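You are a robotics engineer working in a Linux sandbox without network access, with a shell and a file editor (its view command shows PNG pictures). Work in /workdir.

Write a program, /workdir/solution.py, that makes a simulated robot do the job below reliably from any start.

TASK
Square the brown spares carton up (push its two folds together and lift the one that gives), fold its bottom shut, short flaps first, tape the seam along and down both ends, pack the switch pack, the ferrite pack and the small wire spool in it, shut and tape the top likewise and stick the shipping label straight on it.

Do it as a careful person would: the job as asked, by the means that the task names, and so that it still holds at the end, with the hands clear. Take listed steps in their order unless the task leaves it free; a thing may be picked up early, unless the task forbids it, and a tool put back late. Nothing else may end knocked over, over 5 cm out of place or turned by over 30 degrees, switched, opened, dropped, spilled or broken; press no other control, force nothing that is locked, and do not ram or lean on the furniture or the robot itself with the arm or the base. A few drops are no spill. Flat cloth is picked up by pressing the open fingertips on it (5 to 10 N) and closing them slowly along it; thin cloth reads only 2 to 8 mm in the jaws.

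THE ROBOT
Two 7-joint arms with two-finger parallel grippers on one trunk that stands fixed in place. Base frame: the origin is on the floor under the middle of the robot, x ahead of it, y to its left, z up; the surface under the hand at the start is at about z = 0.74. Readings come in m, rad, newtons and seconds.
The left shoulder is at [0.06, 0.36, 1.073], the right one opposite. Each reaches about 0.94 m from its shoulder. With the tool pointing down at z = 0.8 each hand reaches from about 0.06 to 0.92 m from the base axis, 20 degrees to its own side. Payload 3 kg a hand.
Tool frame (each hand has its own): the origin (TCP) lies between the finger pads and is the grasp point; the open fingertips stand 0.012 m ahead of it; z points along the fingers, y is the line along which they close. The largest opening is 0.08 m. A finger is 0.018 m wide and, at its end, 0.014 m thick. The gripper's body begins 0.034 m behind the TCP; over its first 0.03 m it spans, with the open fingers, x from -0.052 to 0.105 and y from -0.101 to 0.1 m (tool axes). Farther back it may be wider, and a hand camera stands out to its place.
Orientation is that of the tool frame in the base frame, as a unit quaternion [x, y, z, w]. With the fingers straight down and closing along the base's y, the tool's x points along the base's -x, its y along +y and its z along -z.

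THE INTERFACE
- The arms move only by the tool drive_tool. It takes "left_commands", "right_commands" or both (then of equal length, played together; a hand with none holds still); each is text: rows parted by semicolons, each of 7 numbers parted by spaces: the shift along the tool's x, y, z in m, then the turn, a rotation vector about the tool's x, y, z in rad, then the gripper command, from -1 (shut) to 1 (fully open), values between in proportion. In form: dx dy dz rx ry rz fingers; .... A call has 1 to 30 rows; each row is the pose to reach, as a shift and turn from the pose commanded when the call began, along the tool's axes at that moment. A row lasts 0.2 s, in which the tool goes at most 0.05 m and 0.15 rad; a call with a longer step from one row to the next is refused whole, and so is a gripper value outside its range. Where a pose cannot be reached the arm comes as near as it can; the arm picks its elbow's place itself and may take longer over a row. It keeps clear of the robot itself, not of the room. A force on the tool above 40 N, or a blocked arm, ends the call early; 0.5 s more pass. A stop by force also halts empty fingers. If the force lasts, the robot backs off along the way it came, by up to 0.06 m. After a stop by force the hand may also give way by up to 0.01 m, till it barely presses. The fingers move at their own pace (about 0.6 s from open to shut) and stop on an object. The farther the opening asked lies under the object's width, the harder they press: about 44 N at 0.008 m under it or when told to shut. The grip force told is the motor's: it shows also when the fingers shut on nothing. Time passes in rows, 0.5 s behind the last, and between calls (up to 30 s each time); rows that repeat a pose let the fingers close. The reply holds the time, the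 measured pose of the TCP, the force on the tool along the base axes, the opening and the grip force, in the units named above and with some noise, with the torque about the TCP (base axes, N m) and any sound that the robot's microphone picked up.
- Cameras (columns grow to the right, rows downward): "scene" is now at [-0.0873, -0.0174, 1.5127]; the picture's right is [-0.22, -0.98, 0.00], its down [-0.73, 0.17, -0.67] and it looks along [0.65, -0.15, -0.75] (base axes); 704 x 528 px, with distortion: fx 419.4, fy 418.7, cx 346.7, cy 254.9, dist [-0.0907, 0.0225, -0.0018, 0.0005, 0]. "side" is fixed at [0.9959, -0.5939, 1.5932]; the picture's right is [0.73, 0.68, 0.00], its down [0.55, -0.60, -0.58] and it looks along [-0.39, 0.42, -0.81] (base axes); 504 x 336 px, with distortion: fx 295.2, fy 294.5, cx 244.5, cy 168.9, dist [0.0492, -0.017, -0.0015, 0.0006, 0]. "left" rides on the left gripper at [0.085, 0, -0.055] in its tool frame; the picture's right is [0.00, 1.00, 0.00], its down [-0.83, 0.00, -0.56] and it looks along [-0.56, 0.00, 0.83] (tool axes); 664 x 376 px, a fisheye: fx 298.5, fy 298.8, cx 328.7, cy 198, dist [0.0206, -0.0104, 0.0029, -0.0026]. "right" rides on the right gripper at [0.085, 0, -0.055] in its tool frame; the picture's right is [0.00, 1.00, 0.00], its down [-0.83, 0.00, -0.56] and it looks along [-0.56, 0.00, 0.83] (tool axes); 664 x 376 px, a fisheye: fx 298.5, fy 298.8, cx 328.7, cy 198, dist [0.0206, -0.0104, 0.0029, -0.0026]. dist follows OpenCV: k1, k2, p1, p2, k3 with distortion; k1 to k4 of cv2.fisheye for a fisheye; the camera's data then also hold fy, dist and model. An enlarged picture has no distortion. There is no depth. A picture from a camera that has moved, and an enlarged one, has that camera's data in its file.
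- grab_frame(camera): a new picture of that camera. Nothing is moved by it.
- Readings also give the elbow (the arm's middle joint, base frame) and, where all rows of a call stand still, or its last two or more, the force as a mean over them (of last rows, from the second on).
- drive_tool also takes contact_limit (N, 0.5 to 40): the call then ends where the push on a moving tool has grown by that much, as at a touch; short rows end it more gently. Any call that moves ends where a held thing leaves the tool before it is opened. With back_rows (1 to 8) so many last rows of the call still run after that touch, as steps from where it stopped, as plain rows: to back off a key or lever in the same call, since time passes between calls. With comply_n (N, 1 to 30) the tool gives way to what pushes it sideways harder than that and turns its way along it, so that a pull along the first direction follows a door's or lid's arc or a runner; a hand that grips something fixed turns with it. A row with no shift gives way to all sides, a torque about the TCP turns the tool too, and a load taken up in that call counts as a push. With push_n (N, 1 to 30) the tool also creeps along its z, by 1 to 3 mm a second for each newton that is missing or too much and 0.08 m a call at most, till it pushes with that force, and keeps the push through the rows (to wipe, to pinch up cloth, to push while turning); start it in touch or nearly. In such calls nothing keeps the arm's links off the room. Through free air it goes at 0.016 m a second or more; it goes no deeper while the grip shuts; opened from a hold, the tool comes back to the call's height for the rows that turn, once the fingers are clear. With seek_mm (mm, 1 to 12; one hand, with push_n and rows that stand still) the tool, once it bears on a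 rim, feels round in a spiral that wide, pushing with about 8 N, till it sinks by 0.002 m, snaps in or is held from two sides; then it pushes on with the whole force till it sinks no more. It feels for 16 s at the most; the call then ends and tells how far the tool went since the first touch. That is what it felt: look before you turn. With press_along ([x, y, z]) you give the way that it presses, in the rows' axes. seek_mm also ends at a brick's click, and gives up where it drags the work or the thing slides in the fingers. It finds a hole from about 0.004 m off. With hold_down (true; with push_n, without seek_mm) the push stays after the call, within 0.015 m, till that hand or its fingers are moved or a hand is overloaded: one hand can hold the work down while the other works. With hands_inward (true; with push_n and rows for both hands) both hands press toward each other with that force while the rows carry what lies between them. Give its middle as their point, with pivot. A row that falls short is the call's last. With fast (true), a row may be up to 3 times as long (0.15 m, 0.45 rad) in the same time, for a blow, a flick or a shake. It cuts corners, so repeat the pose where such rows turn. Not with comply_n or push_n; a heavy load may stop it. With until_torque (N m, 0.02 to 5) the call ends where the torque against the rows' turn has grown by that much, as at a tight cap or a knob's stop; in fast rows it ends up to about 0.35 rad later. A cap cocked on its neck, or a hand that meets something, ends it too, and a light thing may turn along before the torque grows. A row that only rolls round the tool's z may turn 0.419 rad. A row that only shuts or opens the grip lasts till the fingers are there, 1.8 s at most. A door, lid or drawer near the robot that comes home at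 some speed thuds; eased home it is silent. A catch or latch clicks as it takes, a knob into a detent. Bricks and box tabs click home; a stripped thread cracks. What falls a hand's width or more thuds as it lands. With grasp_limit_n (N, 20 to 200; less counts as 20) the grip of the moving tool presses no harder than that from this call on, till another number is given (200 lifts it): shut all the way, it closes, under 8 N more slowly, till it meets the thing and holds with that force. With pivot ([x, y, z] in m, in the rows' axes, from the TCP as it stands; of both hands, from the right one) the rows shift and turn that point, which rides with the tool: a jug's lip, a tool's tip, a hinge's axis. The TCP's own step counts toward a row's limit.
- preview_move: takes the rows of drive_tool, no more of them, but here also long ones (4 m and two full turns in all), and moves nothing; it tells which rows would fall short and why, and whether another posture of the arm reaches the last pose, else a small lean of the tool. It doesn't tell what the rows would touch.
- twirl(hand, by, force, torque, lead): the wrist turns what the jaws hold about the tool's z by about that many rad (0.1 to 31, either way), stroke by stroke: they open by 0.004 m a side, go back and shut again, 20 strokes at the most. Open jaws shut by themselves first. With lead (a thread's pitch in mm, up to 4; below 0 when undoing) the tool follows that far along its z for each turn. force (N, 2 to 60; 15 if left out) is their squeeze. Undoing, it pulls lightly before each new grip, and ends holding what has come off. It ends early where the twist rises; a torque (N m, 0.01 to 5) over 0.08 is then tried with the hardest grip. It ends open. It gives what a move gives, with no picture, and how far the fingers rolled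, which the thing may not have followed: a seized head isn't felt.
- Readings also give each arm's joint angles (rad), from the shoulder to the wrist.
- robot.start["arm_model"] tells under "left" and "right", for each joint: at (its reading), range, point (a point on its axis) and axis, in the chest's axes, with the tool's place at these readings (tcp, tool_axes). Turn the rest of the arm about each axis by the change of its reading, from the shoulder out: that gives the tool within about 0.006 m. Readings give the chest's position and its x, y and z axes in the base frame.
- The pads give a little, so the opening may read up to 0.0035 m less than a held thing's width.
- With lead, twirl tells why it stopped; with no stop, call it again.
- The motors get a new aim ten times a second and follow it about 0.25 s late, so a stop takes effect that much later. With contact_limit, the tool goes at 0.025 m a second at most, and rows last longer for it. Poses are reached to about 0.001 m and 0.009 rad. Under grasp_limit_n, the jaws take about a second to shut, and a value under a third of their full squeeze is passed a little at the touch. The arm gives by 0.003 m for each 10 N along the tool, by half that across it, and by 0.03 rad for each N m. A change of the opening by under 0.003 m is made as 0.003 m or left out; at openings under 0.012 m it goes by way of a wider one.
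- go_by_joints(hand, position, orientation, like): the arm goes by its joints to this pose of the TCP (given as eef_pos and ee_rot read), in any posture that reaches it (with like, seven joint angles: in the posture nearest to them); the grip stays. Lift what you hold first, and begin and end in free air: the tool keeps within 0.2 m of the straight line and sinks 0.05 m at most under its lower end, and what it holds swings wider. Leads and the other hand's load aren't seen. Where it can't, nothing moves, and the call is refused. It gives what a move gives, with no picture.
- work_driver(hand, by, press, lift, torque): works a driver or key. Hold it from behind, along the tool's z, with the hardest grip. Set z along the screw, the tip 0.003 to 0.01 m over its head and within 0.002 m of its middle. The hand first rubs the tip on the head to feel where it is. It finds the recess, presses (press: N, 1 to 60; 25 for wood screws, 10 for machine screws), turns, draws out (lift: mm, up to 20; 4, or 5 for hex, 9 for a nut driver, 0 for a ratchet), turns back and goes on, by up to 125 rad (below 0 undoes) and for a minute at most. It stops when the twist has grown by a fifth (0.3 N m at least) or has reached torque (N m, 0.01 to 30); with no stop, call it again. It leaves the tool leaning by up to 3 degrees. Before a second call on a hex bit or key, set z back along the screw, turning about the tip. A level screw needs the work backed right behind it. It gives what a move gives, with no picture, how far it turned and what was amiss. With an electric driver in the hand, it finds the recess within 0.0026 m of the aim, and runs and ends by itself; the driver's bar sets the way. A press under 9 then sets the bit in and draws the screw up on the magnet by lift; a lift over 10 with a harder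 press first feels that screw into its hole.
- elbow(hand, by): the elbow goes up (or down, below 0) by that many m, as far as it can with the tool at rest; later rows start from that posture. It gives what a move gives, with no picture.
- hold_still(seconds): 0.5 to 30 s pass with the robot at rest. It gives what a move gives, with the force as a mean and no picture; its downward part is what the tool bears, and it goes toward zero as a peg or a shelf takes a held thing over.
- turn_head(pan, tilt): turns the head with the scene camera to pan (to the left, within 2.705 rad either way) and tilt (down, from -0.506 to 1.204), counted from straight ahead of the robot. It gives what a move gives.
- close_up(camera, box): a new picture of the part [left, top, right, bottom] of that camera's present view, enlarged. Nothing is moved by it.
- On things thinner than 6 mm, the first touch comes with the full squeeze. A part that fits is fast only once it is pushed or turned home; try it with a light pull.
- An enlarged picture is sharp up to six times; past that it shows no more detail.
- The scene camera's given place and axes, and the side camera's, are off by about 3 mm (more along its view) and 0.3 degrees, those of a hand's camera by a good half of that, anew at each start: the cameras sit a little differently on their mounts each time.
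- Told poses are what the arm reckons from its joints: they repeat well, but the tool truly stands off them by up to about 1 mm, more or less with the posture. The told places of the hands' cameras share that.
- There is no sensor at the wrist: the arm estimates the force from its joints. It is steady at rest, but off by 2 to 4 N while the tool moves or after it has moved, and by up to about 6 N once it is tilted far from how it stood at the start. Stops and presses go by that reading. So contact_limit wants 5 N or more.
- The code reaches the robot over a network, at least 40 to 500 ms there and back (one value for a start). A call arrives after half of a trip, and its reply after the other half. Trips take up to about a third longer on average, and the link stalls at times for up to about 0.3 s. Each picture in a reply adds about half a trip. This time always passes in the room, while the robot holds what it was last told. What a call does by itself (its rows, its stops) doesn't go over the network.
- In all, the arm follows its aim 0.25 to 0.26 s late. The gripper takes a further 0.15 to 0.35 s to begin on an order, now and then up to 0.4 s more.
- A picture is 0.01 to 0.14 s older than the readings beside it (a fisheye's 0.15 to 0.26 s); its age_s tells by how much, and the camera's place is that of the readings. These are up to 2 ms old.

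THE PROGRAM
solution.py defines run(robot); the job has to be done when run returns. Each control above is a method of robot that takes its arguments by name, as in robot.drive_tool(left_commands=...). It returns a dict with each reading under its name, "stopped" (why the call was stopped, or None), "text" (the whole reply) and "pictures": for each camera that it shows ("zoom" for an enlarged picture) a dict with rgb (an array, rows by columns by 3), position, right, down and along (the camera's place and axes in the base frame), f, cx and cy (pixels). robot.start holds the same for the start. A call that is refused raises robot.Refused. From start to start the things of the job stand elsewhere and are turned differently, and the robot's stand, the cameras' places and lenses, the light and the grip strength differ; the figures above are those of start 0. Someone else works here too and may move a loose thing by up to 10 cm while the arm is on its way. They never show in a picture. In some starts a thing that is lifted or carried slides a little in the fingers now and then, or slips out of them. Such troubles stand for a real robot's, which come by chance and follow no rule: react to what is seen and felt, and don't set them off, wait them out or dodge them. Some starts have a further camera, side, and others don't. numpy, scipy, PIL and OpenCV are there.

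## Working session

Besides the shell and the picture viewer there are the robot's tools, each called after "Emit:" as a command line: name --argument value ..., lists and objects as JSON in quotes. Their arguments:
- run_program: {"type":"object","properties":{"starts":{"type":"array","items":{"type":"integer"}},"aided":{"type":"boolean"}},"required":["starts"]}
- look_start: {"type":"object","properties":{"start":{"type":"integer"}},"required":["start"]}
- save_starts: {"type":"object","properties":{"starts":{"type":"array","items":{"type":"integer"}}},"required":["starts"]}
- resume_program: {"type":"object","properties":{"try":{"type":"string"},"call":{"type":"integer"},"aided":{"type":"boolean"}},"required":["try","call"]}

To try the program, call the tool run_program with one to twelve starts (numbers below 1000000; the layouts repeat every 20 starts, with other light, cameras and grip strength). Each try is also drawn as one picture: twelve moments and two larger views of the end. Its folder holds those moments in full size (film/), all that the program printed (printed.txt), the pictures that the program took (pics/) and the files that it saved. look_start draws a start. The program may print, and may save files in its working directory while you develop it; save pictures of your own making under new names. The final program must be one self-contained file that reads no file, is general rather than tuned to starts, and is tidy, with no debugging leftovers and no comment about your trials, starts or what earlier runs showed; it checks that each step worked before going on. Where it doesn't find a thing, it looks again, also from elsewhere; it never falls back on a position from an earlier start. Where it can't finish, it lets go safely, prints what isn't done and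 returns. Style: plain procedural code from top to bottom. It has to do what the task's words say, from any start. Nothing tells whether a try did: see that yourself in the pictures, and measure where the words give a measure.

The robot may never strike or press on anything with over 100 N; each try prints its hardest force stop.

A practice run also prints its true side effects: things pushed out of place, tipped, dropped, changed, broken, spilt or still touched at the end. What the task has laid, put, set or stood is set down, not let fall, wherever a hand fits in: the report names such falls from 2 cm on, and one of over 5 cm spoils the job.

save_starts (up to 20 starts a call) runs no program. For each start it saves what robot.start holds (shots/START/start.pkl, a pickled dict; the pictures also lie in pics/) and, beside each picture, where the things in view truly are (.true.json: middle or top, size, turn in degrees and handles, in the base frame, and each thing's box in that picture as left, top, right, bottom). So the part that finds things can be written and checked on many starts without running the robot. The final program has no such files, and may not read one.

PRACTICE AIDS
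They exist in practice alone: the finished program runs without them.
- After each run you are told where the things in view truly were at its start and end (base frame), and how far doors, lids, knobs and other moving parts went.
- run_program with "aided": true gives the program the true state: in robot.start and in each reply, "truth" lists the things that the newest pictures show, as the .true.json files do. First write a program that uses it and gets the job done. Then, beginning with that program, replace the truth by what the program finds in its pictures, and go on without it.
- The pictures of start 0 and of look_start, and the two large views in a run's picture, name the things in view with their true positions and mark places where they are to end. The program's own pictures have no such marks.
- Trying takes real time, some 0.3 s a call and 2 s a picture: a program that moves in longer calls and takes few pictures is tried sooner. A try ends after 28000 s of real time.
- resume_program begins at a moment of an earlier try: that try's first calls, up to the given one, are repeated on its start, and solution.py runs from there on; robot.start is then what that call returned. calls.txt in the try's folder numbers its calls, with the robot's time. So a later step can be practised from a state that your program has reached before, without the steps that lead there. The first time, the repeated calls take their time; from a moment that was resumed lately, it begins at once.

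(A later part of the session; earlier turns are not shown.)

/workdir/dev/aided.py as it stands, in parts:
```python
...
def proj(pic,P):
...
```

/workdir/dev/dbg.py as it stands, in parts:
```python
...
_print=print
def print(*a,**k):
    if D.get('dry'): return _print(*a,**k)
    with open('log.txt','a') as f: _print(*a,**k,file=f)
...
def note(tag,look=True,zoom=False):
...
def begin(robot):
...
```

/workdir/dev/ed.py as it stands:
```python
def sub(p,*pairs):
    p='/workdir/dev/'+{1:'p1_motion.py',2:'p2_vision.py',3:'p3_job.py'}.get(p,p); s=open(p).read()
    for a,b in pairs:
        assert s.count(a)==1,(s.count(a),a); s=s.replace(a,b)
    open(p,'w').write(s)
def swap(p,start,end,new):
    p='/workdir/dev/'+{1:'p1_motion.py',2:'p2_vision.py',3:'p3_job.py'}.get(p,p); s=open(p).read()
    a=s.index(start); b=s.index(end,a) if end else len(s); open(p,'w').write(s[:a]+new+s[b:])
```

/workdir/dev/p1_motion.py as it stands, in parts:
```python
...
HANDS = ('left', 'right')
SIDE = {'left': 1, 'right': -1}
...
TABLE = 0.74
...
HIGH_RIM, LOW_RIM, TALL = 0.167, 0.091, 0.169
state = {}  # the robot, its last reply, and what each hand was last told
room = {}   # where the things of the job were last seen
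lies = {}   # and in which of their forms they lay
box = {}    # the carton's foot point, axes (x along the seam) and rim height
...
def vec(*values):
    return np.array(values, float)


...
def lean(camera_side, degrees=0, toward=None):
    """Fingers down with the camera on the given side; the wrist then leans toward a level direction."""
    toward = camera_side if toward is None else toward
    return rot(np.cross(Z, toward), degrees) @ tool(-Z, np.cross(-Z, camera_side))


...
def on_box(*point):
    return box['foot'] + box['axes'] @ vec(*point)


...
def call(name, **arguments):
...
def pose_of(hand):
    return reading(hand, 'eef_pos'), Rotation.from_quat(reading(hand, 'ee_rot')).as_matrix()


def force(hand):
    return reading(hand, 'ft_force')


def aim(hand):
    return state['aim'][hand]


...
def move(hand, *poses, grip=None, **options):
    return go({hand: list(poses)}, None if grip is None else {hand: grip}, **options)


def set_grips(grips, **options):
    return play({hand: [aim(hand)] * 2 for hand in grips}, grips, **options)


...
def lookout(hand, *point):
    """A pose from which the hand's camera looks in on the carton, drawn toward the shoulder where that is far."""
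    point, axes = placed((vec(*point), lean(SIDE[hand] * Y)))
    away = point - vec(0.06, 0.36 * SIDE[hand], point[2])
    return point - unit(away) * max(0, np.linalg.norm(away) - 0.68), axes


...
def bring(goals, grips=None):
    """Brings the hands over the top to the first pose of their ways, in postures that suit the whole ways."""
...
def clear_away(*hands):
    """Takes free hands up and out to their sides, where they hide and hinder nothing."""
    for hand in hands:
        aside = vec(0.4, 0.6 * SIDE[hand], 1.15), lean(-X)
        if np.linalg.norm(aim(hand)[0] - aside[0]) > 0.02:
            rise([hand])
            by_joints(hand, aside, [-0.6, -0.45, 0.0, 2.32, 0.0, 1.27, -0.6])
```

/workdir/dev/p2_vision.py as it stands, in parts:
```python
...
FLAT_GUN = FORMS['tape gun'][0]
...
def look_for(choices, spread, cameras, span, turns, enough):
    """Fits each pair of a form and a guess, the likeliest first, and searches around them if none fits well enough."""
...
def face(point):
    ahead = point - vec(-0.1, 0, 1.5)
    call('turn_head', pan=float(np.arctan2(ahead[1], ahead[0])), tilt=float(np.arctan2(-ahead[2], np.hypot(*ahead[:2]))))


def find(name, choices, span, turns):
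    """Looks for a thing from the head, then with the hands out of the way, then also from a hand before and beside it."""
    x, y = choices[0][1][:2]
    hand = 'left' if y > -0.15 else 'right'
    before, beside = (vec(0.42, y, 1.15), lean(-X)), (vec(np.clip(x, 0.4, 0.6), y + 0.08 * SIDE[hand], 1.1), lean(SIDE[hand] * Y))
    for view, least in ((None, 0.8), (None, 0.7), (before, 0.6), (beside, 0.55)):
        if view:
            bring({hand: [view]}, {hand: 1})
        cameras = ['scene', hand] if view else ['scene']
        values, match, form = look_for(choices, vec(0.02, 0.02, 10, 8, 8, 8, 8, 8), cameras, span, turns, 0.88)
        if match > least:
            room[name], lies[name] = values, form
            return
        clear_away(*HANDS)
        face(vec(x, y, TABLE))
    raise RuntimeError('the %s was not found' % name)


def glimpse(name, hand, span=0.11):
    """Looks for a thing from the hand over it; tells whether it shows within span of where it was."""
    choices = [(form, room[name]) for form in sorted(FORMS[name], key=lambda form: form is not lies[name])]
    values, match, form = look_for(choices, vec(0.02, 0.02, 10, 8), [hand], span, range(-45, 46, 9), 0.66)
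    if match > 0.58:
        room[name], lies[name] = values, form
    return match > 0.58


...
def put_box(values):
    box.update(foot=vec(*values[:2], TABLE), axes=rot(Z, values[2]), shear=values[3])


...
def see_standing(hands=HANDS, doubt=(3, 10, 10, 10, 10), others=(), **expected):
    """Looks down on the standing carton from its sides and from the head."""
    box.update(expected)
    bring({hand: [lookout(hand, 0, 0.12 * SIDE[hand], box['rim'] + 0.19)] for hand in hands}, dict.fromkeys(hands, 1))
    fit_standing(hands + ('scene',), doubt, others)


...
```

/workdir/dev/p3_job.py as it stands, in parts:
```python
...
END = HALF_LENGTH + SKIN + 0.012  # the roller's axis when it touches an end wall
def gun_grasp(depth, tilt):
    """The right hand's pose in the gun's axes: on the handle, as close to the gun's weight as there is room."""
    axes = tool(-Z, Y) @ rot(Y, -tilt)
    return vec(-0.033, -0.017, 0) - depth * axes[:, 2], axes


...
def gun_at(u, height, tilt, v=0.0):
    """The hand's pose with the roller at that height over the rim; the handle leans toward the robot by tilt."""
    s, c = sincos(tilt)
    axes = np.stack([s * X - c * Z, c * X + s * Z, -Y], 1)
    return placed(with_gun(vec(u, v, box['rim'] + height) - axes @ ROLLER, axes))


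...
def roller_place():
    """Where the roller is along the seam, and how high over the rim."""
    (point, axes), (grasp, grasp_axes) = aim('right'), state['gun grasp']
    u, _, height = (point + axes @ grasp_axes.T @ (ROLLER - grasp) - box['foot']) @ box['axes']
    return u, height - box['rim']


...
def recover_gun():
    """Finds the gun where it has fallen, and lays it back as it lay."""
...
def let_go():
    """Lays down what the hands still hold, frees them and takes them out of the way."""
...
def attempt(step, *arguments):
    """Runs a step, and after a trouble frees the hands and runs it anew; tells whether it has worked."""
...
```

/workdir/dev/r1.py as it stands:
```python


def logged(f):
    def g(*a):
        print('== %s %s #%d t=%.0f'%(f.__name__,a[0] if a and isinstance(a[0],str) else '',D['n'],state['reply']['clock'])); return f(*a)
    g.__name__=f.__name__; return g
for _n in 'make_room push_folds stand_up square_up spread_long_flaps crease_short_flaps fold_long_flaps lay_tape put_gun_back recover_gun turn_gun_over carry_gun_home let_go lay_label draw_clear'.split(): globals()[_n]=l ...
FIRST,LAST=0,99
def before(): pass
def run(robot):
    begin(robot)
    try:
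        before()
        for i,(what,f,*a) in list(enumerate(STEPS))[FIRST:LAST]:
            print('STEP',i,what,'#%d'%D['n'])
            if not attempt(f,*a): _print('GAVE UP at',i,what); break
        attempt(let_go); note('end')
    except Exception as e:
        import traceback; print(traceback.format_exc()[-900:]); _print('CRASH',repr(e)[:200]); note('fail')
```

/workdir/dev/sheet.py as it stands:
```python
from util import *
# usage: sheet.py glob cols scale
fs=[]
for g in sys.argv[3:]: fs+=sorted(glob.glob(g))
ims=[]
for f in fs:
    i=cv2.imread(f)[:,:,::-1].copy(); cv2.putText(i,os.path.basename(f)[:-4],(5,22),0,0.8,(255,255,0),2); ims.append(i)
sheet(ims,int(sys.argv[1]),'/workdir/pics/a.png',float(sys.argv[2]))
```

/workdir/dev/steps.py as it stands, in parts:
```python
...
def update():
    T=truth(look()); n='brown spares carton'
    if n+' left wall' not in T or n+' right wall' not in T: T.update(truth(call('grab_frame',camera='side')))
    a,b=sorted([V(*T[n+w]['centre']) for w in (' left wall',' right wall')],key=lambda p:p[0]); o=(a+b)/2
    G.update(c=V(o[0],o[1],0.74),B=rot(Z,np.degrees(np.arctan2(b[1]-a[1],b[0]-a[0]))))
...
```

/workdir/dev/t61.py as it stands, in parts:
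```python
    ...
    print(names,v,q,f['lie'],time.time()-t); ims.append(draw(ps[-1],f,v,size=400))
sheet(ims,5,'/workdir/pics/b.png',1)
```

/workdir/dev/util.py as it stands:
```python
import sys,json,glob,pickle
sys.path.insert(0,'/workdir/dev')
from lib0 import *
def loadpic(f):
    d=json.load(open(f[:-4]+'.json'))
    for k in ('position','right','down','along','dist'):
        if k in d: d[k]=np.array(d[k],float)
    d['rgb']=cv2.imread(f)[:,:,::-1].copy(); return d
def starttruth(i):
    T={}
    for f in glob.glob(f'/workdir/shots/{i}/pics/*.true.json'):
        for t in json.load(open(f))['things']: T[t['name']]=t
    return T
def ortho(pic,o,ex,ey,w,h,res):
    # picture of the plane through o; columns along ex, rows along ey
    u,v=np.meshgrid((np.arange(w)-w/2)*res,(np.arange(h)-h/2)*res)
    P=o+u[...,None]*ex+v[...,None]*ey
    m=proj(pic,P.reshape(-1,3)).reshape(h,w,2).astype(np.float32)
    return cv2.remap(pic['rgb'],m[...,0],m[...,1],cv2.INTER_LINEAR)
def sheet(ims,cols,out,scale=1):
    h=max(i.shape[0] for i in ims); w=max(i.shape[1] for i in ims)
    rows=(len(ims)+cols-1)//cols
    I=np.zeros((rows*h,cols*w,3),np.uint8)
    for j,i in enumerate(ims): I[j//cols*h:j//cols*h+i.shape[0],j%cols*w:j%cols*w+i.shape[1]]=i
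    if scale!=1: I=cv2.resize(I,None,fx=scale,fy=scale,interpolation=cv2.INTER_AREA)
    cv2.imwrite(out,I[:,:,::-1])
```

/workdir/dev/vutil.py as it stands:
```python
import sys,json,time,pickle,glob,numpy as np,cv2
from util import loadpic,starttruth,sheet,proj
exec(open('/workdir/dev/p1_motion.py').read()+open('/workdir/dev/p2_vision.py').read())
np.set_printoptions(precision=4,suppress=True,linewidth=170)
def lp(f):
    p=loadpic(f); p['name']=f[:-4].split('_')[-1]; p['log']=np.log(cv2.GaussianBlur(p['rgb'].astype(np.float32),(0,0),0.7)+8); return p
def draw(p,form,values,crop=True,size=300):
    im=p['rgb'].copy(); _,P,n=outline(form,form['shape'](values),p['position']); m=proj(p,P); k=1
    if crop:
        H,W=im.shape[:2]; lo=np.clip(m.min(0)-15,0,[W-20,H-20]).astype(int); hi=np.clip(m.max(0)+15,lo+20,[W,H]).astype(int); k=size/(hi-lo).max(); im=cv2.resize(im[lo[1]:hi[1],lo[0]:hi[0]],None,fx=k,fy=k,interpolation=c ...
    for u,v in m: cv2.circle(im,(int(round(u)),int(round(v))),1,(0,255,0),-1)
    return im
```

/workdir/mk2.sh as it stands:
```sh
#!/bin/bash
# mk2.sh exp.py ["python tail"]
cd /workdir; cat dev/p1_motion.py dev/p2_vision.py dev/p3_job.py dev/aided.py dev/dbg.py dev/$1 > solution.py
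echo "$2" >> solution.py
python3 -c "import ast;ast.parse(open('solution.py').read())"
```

Emit:
resume_program --try "097_start218" --call 134 --aided true

```text
start 218: the program ran to its end; ended at 303 s after 16 calls; force stops 0; side effects: spares carton back bottom is still touched; spares carton front bottom is still touched; spares gun is still touched; picture: runs/102_start218/film.png
truly, at the start (base frame, m): brown spares carton middle [0.586, -0.245, 0.742], turned -105.0 degrees; switch pack middle [0.503, 0.005, 0.757], turned 58.0 degrees; brown spares carton inside top [0.548, -0.234, 0.818], turned -105.0 degrees; ferrite pack middle [0.626, 0.011, 0.756], turned 49.0 degrees; small wire spool middle [0.578, 0.107, 0.756], turned 95.0 degrees; shipping label middle [0.742, 0.1, 0.815], turned -90.0 degrees; brown spares carton back wall middle [0.548, -0.389, 0.751], turned to 178.0 degrees (shut 90.0, open 0.0); brown spares carton back bottom flap middle [0.467, -0.368, 0.751], turned to 0.0 degrees (shut 90.0, open 0.0); brown spares carton left wall middle [0.595, -0.211, 0.748], turned to 2.0 degrees (shut 90.0, open 0.0); brown spares carton back top flap middle [0.629, -0.411, 0.751], turned to 0.0 degrees (shut 90.0, open 0.0); brown spares carton front bottom flap middle [0.505, -0.223, 0.742], turned to 0.0 degrees (shut 90.0, open 0.0); brown spares carton front top flap middle [0.667, -0.266, 0.742], turned to 0.0 degrees (shut 90.0, open 0.0); label feeder middle [0.775, 0.1, 0.777], turned -90.0 degrees; brown spares carton left bottom flap middle [0.518, -0.19, 0.748], turned to 0.0 degrees (shut 90.0, open 0.0); brown spares carton left top flap middle [0.672, -0.231, 0.748], turned to 0.0 degrees (shut 90.0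, open 0.0)
truly, at the end (base frame, m): brown spares carton middle [0.552, -0.346, 0.861], turned 18.0 degrees; switch pack middle [0.503, 0.005, 0.757], turned 58.0 degrees; brown spares carton inside top [0.528, -0.273, 0.901], turned 18.0 degrees; ferrite pack middle [0.626, 0.011, 0.756], turned 49.0 degrees; small wire spool middle [0.578, 0.107, 0.756], turned 95.0 degrees; shipping label middle [0.742, 0.1, 0.815], turned -90.0 degrees; brown spares carton left bottom flap middle [0.461, -0.296, 0.903], turned to 90.0 degrees (shut 90.0, open 0.0); brown spares carton front bottom flap middle [0.54, -0.31, 0.907], turned to 90.3 degrees (shut 90.0, open 0.0); red tape gun middle [0.675, -0.646, 0.891], turned 5.0 degrees; brown spares carton back bottom flap middle [0.522, -0.234, 0.907], turned to 90.3 degrees (shut 90.0, open 0.0); brown spares carton left wall middle [0.425, -0.306, 0.861], turned to 87.4 degrees (shut 90.0, open 0.0); brown spares carton back wall middle [0.51, -0.198, 0.861], turned to 92.6 degrees (shut 90.0, open 0.0); brown spares carton right bottom flap middle [0.601, -0.247, 0.903], turned to 90.0 degrees (shut 90.0, open 0.0); brown spares carton left top flap middle [0.424, -0.307, 0.782], turned to -1.3 degrees (shut 90.0, open 0.0); brown spares carton front top flap middle [0.552, -0.345, 0.778], turned to 1.1 degrees (shut 90.0, open 0.0); brown spares carton right wall middle [0.637, -0.237, 0.861], turned to 87.4 degrees (shut 90.0, open 0.0)
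truly, parts that move: brown spares carton back wall turns from 90 (shut) to 0 (open) degrees: 178 at the start, 92.6 to 178 on the way, 92.6 at the end; brown spares carton back bottom flap turns from 90 (shut) to 0 (open) degrees: 0 at the start, 0 to 90.3 on the way, 90.3 at the end; brown spares carton left wall turns from 90 (shut) to 0 (open) degrees: 2 at the start, 2 to 87.4 on the way, 87.4 at the end; brown spares carton back top flap turns from 90 (shut) to 0 (open) degrees: 0 at the start, 0 to 0 on the way, 0 at the end; brown spares carton front bottom flap turns from 90 (shut) to 0 (open) degrees: 0 at the start, 0 to 90.3 on the way, 90.3 at the end; brown spares carton front top flap turns from 90 (shut) to 0 (open) degrees: 0 at the start, 0 to 1.1 on the way, 1.1 at the end; brown spares carton left bottom flap turns from 90 (shut) to 0 (open) degrees: 0 at the start, 0 to 90 on the way, 90 at the end; brown spares carton left top flap turns from 90 (shut) to 0 (open) degrees: 0 at the start, -1.3 to 0 on the way, -1.3 at the end
```

```bash
cd /workdir; cat runs/102_start218/log.txt | cut -c1-260; cd dev;  python3 sheet.py 3 1.0 '/workdir/runs/102_start218/pics/*zoom*.png'
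```

```text
(np.float64(0.11777532369336392), np.float64(-0.011128709007643178))
#136 out t=292 L [ 0.4892 -0.2887  0.9215] [-2.3  0.2 18.6] w0.0800 R [ 0.719  -0.2139  1.0684] [-0.9 -0.4 -4.7] w0.0221 ([0.552, -0.346, 0.861], 18.0, 90) bb=90 bw=93 fb=90 ft=1 lb=90 lt=-1 lw=87 rb=90 rw=87
#138 up t=294 L [ 0.4892 -0.2887  0.9215] [-1.9 -0.1 18.4] w0.0800 R [ 0.7204 -0.213   1.1395] [ 0.2 -1.4 -6. ] w0.0221 ([0.552, -0.346, 0.861], 18.0, 90) bb=90 bw=93 fb=90 ft=1 lb=90 lt=-1 lw=87 rb=90 rw=87
   >>#141 ['heard: snap']
#142 aside t=297 L [ 0.4892 -0.2887  0.9215] [-1.8 -0.1 18.5] w0.0800 R [ 0.6146 -0.3715  1.1513] [ 1.2  0.4 -4.1] w0.0221 ([0.552, -0.346, 0.861], 18.0, 90) bb=90 bw=93 fb=90 ft=1 lb=90 lt=-1 lw=87 rb=90 rw=87
#143 gun t=297 L [ 0.4892 -0.2887  0.9215] [-1.8 -0.1 18.5] w0.0800 R [ 0.6146 -0.3715  1.1513] [ 1.2  0.4 -4.1] w0.0221 GUN ([0.634, -0.374, 1.12], -68.0, 90, [[0.617, -0.379, 1.214]])
#147 home t=302 L [ 0.4893 -0.2888  0.9215] [-2.  -0.1 18.4] w0.0800 R [ 0.6456 -0.6672  0.8818] [ 0.2 -1.3 -3. ] w0.0221 ([0.552, -0.346, 0.861], 18.0, 90) bb=90 bw=93 fb=90 ft=1 lb=90 lt=-1 lw=87 rb=90 rw=87
#148 gun t=302 L [ 0.4893 -0.2888  0.9215] [-2.  -0.1 18.4] w0.0800 R [ 0.6456 -0.6672  0.8818] [ 0.2 -1.3 -3. ] w0.0221 GUN ([0.675, -0.646, 0.891], 5.0, 0, [[0.584, -0.672, 0.891]])
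```

View /workdir/pics/a.png

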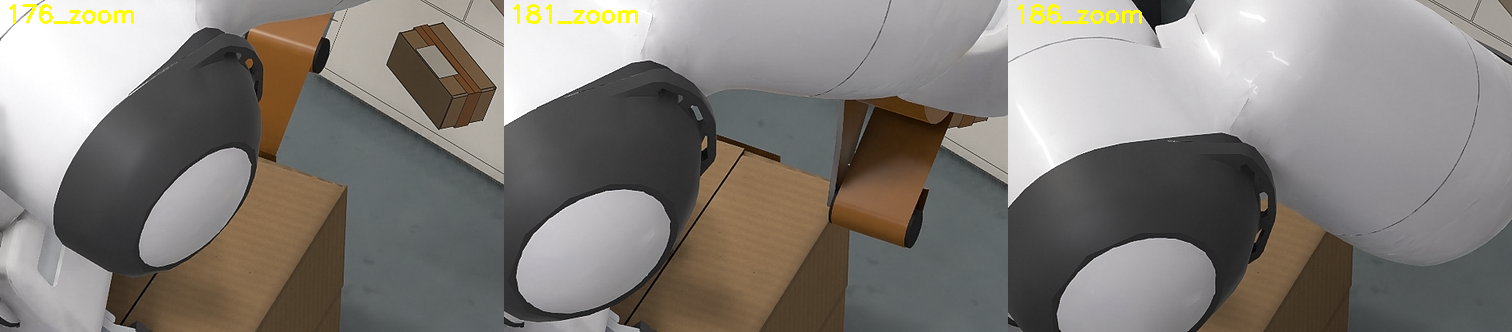

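```bash
cd /workdir/dev; ls ../runs/101_start218/pics | grep png; cat > t62.py <<'EOF'
from t60 import *
box.update(rim=HIGH_RIM); put_box(vec(0.5235,-0.2678,16,87)); ims=[]
for f in ['097_start218/pics/180_left','097_start218/pics/181_right','097_start218/pics/200_right','097_start218/pics/215_left','097_start218/pics/216_right']+[g[14:-4] for g in sorted(glob.glob('/workdir/runs/101_start218/pics/*right.png'))[-1:]]:
    p=lp('/workdir/runs/'+f+'.png'); u,v=proj(p,on_box(0.113,0,0.16))[0].astype(int)
    ims.append(cv2.resize(p['rgb'][max(0,v-55):v+55,max(0,u-55):u+55],None,fx=4,fy=4,interpolation=cv2.INTER_CUBIC))
sheet(ims,3,'/workdir/pics/b.png',1)
EOF
python3 t62.py
```

```text
188_right.png
192_right.png
```

View /workdir/pics/b.png

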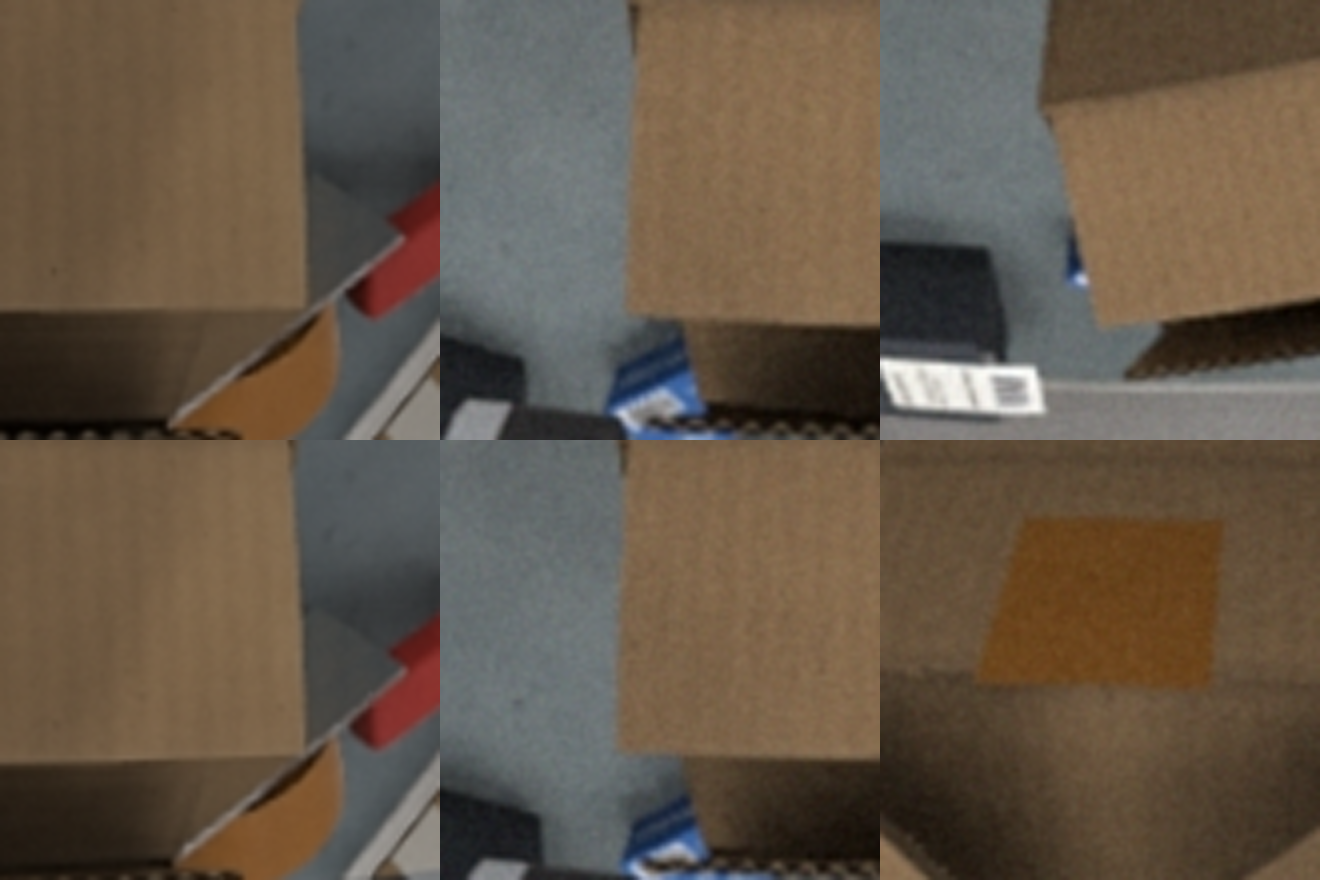

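```bash
cd /workdir; cat > dev/x64.py <<'EOF'

def run(robot):
    begin(robot); D['n']=121; print(robot.start['text'])
    room.update(back=0.861,start=vec(0.586,-0.247,TABLE)); room['tape gun']=room['gun home']=vec(.712,-.635,5,0); lies['tape gun']=FLAT_GUN
    box.update(rim=HIGH_RIM,top=HIGH_RIM+0.01,flaps=[88]*4,goods={}); put_box(vec(0.5323,-0.2764,16.75,87))
    state['grip']={'left':1,'right':-1}; state['gun grasp']=gun_grasp(-0.00728617637142857,4.995574861815353)
    print(roller_place(), aim('right')[0]-gun_at(END+0.009,-0.043,-3)[0]); state['aim']['right']=gun_at(END+0.009,-0.043,-3)
    gap=-0.001; D['free']=force('right')
    for height in [-0.043]*7+[-0.028]*3+[-0.01]*3:
        state['heard']=''
        r=move('right', gun_at(END+gap, height, -3), step=0.007); gap = max(gap - 0.0015, -0.014)
        print(r['clock'],height,gap,force('right')-D['free'],pose_of('right')[0],state['heard'])
EOF
./mk2.sh x64.py
```

```text
(no output)
```

Emit:
resume_program --try "097_start218" --call 121

```text
start 218: the program ran to its end; ended at 290 s after 13 calls; force stops 0; side effects: spares carton back bottom is still touched; spares carton front bottom is still touched; spares gun is still touched; picture: runs/103_start218/film.png
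truly, at the start (base frame, m): brown spares carton middle [0.586, -0.245, 0.742], turned -105.0 degrees; switch pack middle [0.503, 0.005, 0.757], turned 58.0 degrees; brown spares carton inside top [0.548, -0.234, 0.818], turned -105.0 degrees; ferrite pack middle [0.626, 0.011, 0.756], turned 49.0 degrees; small wire spool middle [0.578, 0.107, 0.756], turned 95.0 degrees; shipping label middle [0.742, 0.1, 0.815], turned -90.0 degrees; brown spares carton back wall middle [0.548, -0.389, 0.751], turned to 178.0 degrees (shut 90.0, open 0.0); brown spares carton back bottom flap middle [0.467, -0.368, 0.751], turned to 0.0 degrees (shut 90.0, open 0.0); brown spares carton left wall middle [0.595, -0.211, 0.748], turned to 2.0 degrees (shut 90.0, open 0.0); brown spares carton back top flap middle [0.629, -0.411, 0.751], turned to 0.0 degrees (shut 90.0, open 0.0); brown spares carton front bottom flap middle [0.505, -0.223, 0.742], turned to 0.0 degrees (shut 90.0, open 0.0); brown spares carton front top flap middle [0.667, -0.266, 0.742], turned to 0.0 degrees (shut 90.0, open 0.0); label feeder middle [0.775, 0.1, 0.777], turned -90.0 degrees; brown spares carton left bottom flap middle [0.518, -0.19, 0.748], turned to 0.0 degrees (shut 90.0, open 0.0); brown spares carton left top flap middle [0.672, -0.231, 0.748], turned to 0.0 degrees (shut 90.0, open 0.0)
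truly, at the end (base frame, m): brown spares carton middle [0.552, -0.346, 0.861], turned 18.0 degrees; switch pack middle [0.503, 0.005, 0.757], turned 58.0 degrees; brown spares carton inside top [0.528, -0.273, 0.901], turned 18.0 degrees; ferrite pack middle [0.626, 0.011, 0.756], turned 49.0 degrees; small wire spool middle [0.578, 0.107, 0.756], turned 95.0 degrees; shipping label middle [0.742, 0.1, 0.815], turned -90.0 degrees; brown spares carton left bottom flap middle [0.461, -0.296, 0.903], turned to 90.0 degrees (shut 90.0, open 0.0); brown spares carton front bottom flap middle [0.54, -0.309, 0.907], turned to 90.3 degrees (shut 90.0, open 0.0); red tape gun middle [0.698, -0.227, 1.04], turned -5.0 degrees; brown spares carton back bottom flap middle [0.522, -0.234, 0.907], turned to 90.3 degrees (shut 90.0, open 0.0); brown spares carton left wall middle [0.425, -0.306, 0.861], turned to 87.4 degrees (shut 90.0, open 0.0); brown spares carton back wall middle [0.51, -0.198, 0.861], turned to 92.6 degrees (shut 90.0, open 0.0); brown spares carton right bottom flap middle [0.601, -0.247, 0.903], turned to 90.0 degrees (shut 90.0, open 0.0); brown spares carton left top flap middle [0.424, -0.306, 0.781], turned to -1.3 degrees (shut 90.0, open 0.0); brown spares carton front top flap middle [0.552, -0.345, 0.778], turned to 0.9 degrees (shut 90.0, open 0.0); brown spares carton right wall middle [0.637, -0.237, 0.861], turned to 87.4 degrees (shut 90.0, open 0.0)
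truly, parts that move: brown spares carton back wall turns from 90 (shut) to 0 (open) degrees: 178 at the start, 92.6 to 178 on the way, 92.6 at the end; brown spares carton back bottom flap turns from 90 (shut) to 0 (open) degrees: 0 at the start, 0 to 90.3 on the way, 90.3 at the end; brown spares carton left wall turns from 90 (shut) to 0 (open) degrees: 2 at the start, 2 to 87.4 on the way, 87.4 at the end; brown spares carton back top flap turns from 90 (shut) to 0 (open) degrees: 0 at the start, 0 to 0 on the way, 0 at the end; brown spares carton front bottom flap turns from 90 (shut) to 0 (open) degrees: 0 at the start, 0 to 90.3 on the way, 90.3 at the end; brown spares carton front top flap turns from 90 (shut) to 0 (open) degrees: 0 at the start, 0 to 1.1 on the way, 0.9 at the end; brown spares carton left bottom flap turns from 90 (shut) to 0 (open) degrees: 0 at the start, 0 to 90 on the way, 90 at the end; brown spares carton left top flap turns from 90 (shut) to 0 (open) degrees: 0 at the start, -1.3 to 0 on the way, -1.3 at the end
```

```bash
cd /workdir; cat runs/103_start218/log.txt | cut -c1-200; diff runs/097_start218/solution.py dev/old/v097/solution.py && echo same
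```

```text
clock: 272.2
left_eef_pos: [0.4897, -0.2879, 0.9215]
left_ee_rot: [0.41, 0.826, -0.172, 0.347]
left_ft_force: [0.1, 0.0, 18.0]
left_still pressing with: 19
left_wrist_torque: [-0.14, -0.05, -0.06]
left_width: 0.08
left_grip_force: 0.1
left_joint angles: [-1.215, -1.243, 1.955, 1.613, 1.901, 0.56, -0.937]
left_elbow: [0.0238, 0.0439, 1.1452]
right_eef_pos: [0.6987, -0.2175, 1.0373]
right_ee_rot: [0.454, 0.582, 0.386, -0.554]
right_ft_force: [1.3, -1.1, -3.6]
right_wrist_torque: [0.12, -0.13, 0.18]
right_width: 0.0221
right_grip_force: 45.1
right_joint angles: [-0.257, 0.731, 0.204, 1.449, 1.154, 1.777, 0.993]
right_elbow: [0.3271, -0.4129, 1.2542]
right joints allow a turn about the tool's z of: [1.047, -4.712]
chest position: [-0.0001, 0.0002, 1.073]
chest axes: [[1.0, 0.0, 0.0002], [0.0, 1.0, -0.0001], [-0.0002, 0.0001, 1.0]]
head pan, tilt: [-0.161, 0.836]
(np.float64(0.13299381578239788), np.float64(-0.04247564575739558)) [-0.0018  0.0017  0.0005]
273.7 -0.043 -0.0025 [ 3.1  1.6 -1.4] [ 0.69   -0.2206  1.0374] 
   >>#123 ['heard: rip']
275.0 -0.043 -0.004 [ 4.2  2.2 -0.5] [ 0.6889 -0.2205  1.0369] heard: rip
276.3 -0.043 -0.0055 [ 5.5  2.3 -1.4] [ 0.6875 -0.2211  1.0374] 
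277.6 -0.043 -0.006999999999999999 [ 6.5  2.  -1.2] [ 0.687  -0.2215  1.0375] 
278.9 -0.043 -0.008499999999999999 [ 7.   2.6 -1.5] [ 0.6852 -0.2214  1.0379] 
280.2 -0.043 -0.009999999999999998 [ 7.7  2.9 -0.7] [ 0.6837 -0.222   1.0374] 
281.5 -0.043 -0.011499999999999998 [ 7.6  3.4 -1.1] [ 0.6826 -0.2229  1.0376] 
   >>#129 ['heard: rip']
282.9 -0.028 -0.012999999999999998 [ 5.7  1.3 -3.1] [ 0.6805 -0.2228  1.0523] heard: rip
284.2 -0.028 -0.014 [ 6.6  1.5 -3. ] [ 0.6798 -0.2233  1.0524] 
285.5 -0.028 -0.014 [ 7.   1.7 -2.4] [ 0.6785 -0.2234  1.0529] 
   >>#132 ['heard: rip']
287.2 -0.01 -0.014 [ 6.1  1.5 -3.7] [ 0.678  -0.2235  1.0701] heard: rip
288.5 -0.01 -0.014 [ 6.   1.7 -3.2] [ 0.6782 -0.2235  1.07  ] 
289.8 -0.01 -0.014 [ 6.   1.8 -3.3] [ 0.6782 -0.2235  1.07  ] 
same
```

```bash
cd /workdir; python3 - <<'EOF'
import glob,re
for f in sorted(glob.glob('runs/08[578]_*/log.txt'))+sorted(glob.glob('runs/09*/log.txt')):
    t=open(f).read(); parts=t.split('== lay_tape')[1:]; out=[]
    for p in parts:
        p=p.split('\n== ')[0]
        far=p.split('pressed')[0]
        n=lambda s:sum(l.count('rip') for l in s.split('\n') if '>>#' in l and 'heard' in l)
        mid=p.split('pressed')[1].split('along')[0] if 'pressed' in p else ''
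        out.append('%d/%d/%d(%d)'%(n(far),n(mid),n(p)-n(far)-n(mid),far.count(' roll ')))
    if out: print(f[5:-8],' '.join(out))
EOF
sed -n 1,500p runs/097_start207/calls.txt | awk '{print $1,$2,$4}' | grep -n hold_still; cat runs/097_start207/printed.txt;  grep hold_still runs/097_start219/calls.txt
```

```text
085_start80 3/8/4(6) 3/8/4(7)
085_start81 0/0/0(0) 3/8/4(9)
085_start82 4/8/4(6) 4/9/3(6)
085_start83 4/8/4(5) 4/8/6(5) 4/8/4(5) 4/8/4(5) 4/8/4(5)
085_start87 4/7/5(5)
085_start88 3/7/2(8)
085_start89 3/8/5(8) 4/9/3(7)
085_start90 4/8/5(5) 4/8/4(6)
085_start93 3/8/4(9) 3/9/3(5)
085_start96 4/7/4(8) 4/7/5(7)
085_start99 4/8/4(6) 4/8/4(6) 4/8/4(7)
087_start100 4/7/4(7) 4/8/4(7)
087_start101 4/7/4(8) 4/8/5(9)
087_start103 4/6/4(10) 4/7/4(9)
087_start104 4/7/1(8) 4/8/4(8)
087_start106 4/7/4(7)
087_start107 4/8/4(7) 4/8/4(8)
087_start108 4/7/4(6) 4/8/4(6)
087_start110 4/8/4(6) 0/0/0(0) 4/8/4(7)
087_start113 0/0/0(0) 3/8/4(8) 0/0/0(0) 0/0/0(0) 3/8/4(9)
087_start115 3/7/5(9) 4/8/4(8)
087_start118 4/8/2(5) 4/8/5(5) 3/9/3(7)
087_start119 4/7/4(8) 0/0/0(0) 4/8/4(6)
088_start122 4/8/4(7) 5/8/4(8)
088_start123 4/8/4(7) 4/8/5(7)
088_start125 3/7/5(9) 4/8/4(7)
088_start126 4/7/4(7) 4/8/4(8)
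088_start128 4/7/4(7) 4/8/5(8)
088_start129 4/7/4(11) 4/7/4(11)
088_start131 4/8/4(5) 0/0/0(0) 4/8/4(7)
088_start132 4/7/4(6) 4/7/5(6)
088_start134 4/6/4(9) 4/7/3(9)
088_start136 4/8/4(10) 4/8/3(9)
088_start137 4/8/4(6) 4/8/4(7)
088_start139 4/8/4(4) 4/8/4(5)
090_start150 3/0/0(6)
096_start188 3/8/4(9)
096_start196 4/7/5(7)
096_start199 4/8/4(5)
098_start218 4/8/6(5)
120:120 247.2 hold_still
147:147 304.6 hold_still
374:374 746.4 hold_still
Trouble: a move ended early (stopped in row 5 (right hand): the held thing left the tool; the commanded pose is now the measured one).
Trouble: a move ended early (stopped in row 5 (right hand): the held thing left the tool; the commanded pose is now the measured one).
Trouble: a move ended early (out of reach).
211 447.0 s hold_still
409 863.8 s hold_still
```

```bash
cd /workdir
python3 - <<'EOF'
import sys; sys.path.insert(0,'dev')
from ed import *
s=open('dev/p2_vision.py').read()
i=s.index('def find('); j=s.index('def glimpse(')
print(s[i:j])
new='''def find(name, choices, span, turns):
    """Looks for a thing from the head, also with the hands away, then from a hand before, beside and over it."""
    place = middle = choices[0][1][:2]
    for view, least in (('head', 0.8), ('head', 0.7), ('before', 0.6), ('beside', 0.55), ('over', 0.6), ('behind', 0.6)):
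        x, y = {'over': place, 'behind': on_box(0.16, 0, 0)[:2]}.get(view, middle)
        hand = 'left' if y > -0.15 else 'right'
        if view == 'before':
            bring({hand: [(vec(0.42, y, 1.15), lean(-X))]}, {hand: 1})
        elif view == 'beside':
            bring({hand: [(vec(np.clip(x, 0.4, 0.6), y + 0.08 * SIDE[hand], 1.1), lean(SIDE[hand] * Y))]}, {hand: 1})
        elif view != 'head':
            bring({hand: [lookout(hand, *(vec(x, y, 1.08) - box['foot']) @ box['axes'])]}, {hand: 1})
        cameras = ['scene'] * (view in ('head', 'before', 'beside')) + [hand] * (view != 'head')
        values, match, form = look_for(choices, vec(0.02, 0.02, 10, 8, 8, 8, 8, 8), cameras, span, turns, 0.88)
        if match > least:
            room[name], lies[name] = values, form
            return
        place = values[:2]
        clear_away(*HANDS)
        face(vec(*middle, TABLE))
    raise RuntimeError('the %s was not found' % name)


'''
open('dev/p2_vision.py','w').write(s[:i]+new+s[j:])
EOF
cat > dev/x65.py <<'EOF'

def drop(u,h,tilt,v):
    if u is not None: move('right',gun_at(u,h,tilt,v),step=0.02)
    try: set_grips({'right':0.6})
    except RuntimeError as e: print(e)
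    call('hold_still',seconds=2); state['held']={}
def run(robot):
    begin(robot)
    try:
        drop(*DROP)
        for number in range(1,5):
            state['again']=True
            try:
                let_go(); see_standing(others=[[88,88,49,49]]); recover_gun(); _print('RECOVERED',number); break
            except RuntimeError as e: note('TROUBLE %s'%e)
        attempt(let_go); note('gun end')
    except Exception as e:
        import traceback; print(traceback.format_exc()[-900:]); _print('CRASH',repr(e)[:200])
EOF
cat dev/r1.py dev/x65.py > dev/x65r.py; ./mk2.sh x65r.py "RESUME=('098_start218',132); DROP=(END+0.012,0.0,-3,0)"
```

```text
def find(name, choices, span, turns):
    """Looks for a thing from the head, then with the hands out of the way, then also from a hand before and beside it."""
    x, y = choices[0][1][:2]
    hand = 'left' if y > -0.15 else 'right'
    before, beside = (vec(0.42, y, 1.15), lean(-X)), (vec(np.clip(x, 0.4, 0.6), y + 0.08 * SIDE[hand], 1.1), lean(SIDE[hand] * Y))
    for view, least in ((None, 0.8), (None, 0.7), (before, 0.6), (beside, 0.55)):
        if view:
            bring({hand: [view]}, {hand: 1})
        cameras = ['scene', hand] if view else ['scene']
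        values, match, form = look_for(choices, vec(0.02, 0.02, 10, 8, 8, 8, 8, 8), cameras, span, turns, 0.88)
        if match > least:
            room[name], lies[name] = values, form
            return
        clear_away(*HANDS)
        face(vec(x, y, TABLE))
    raise RuntimeError('the %s was not found' % name)
```

Emit:
resume_program --try "098_start218" --call 132 --aided true

```text
start 218: the program ran to its end; ended at 813 s after 187 calls; force stops 0; side effects: none; picture: runs/104_start218/film.png
truly, at the start (base frame, m): brown spares carton middle [0.586, -0.245, 0.742], turned -105.0 degrees; switch pack middle [0.503, 0.005, 0.757], turned 58.0 degrees; brown spares carton inside top [0.548, -0.234, 0.818], turned -105.0 degrees; ferrite pack middle [0.626, 0.011, 0.756], turned 49.0 degrees; small wire spool middle [0.578, 0.107, 0.756], turned 95.0 degrees; shipping label middle [0.742, 0.1, 0.815], turned -90.0 degrees; brown spares carton back wall middle [0.548, -0.389, 0.751], turned to 178.0 degrees (shut 90.0, open 0.0); brown spares carton back bottom flap middle [0.467, -0.368, 0.751], turned to 0.0 degrees (shut 90.0, open 0.0); brown spares carton left wall middle [0.595, -0.211, 0.748], turned to 2.0 degrees (shut 90.0, open 0.0); brown spares carton back top flap middle [0.629, -0.411, 0.751], turned to 0.0 degrees (shut 90.0, open 0.0); brown spares carton front bottom flap middle [0.505, -0.223, 0.742], turned to 0.0 degrees (shut 90.0, open 0.0); brown spares carton front top flap middle [0.667, -0.266, 0.742], turned to 0.0 degrees (shut 90.0, open 0.0); label feeder middle [0.775, 0.1, 0.777], turned -90.0 degrees; brown spares carton left bottom flap middle [0.518, -0.19, 0.748], turned to 0.0 degrees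 (shut 90.0, open 0.0); brown spares carton left top flap middle [0.672, -0.231, 0.748], turned to 0.0 degrees (shut 90.0, open 0.0)
truly, at the end (base frame, m): brown spares carton middle [0.552, -0.354, 0.861], turned 11.0 degrees; switch pack middle [0.503, 0.005, 0.757], turned 58.0 degrees; brown spares carton inside top [0.538, -0.279, 0.901], turned 11.0 degrees; ferrite pack middle [0.626, 0.011, 0.756], turned 49.0 degrees; small wire spool middle [0.578, 0.107, 0.756], turned 95.0 degrees; shipping label middle [0.742, 0.1, 0.815], turned -90.0 degrees; brown spares carton front bottom flap middle [0.547, -0.328, 0.934], turned to 45.3 degrees (shut 90.0, open 0.0); brown spares carton left bottom flap middle [0.465, -0.293, 0.906], turned to 86.5 degrees (shut 90.0, open 0.0); brown spares carton left wall middle [0.428, -0.3, 0.861], turned to 89.9 degrees (shut 90.0, open 0.0); brown spares carton back bottom flap middle [0.528, -0.23, 0.934], turned to 45.1 degrees (shut 90.0, open 0.0)
truly, parts that move: brown spares carton back wall turns from 90 (shut) to 0 (open) degrees: 178 at the start, 45 to 178 on the way, 90.1 at the end; brown spares carton back bottom flap turns from 90 (shut) to 0 (open) degrees: 0 at the start, -104.3 to 90.3 on the way, 45.1 at the end; brown spares carton left wall turns from 90 (shut) to 0 (open) degrees: 2 at the start, 2 to 135 on the way, 89.9 at the end; brown spares carton back top flap turns from 90 (shut) to 0 (open) degrees: 0 at the start, -1 to 3.6 on the way, 0.8 at the end; brown spares carton front bottom flap turns from 90 (shut) to 0 (open) degrees: 0 at the start, -103.8 to 90.3 on the way, 45.3 at the end; brown spares carton front top flap turns from 90 (shut) to 0 (open) degrees: 0 at the start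, -1.9 to 2.9 on the way, 1.2 at the end; brown spares carton left bottom flap turns from 90 (shut) to 0 (open) degrees: 0 at the start, 0 to 90 on the way, 86.5 at the end; brown spares carton left top flap turns from 90 (shut) to 0 (open) degrees: 0 at the start, -2.1 to 0 on the way, -1.3 at the end
TROUBLE a move ended early (out of reach) #172
TROUBLE a move ended early (out of reach) #201
TROUBLE the tape gun was not found #260
TROUBLE a move ended early (out of reach) #308
```

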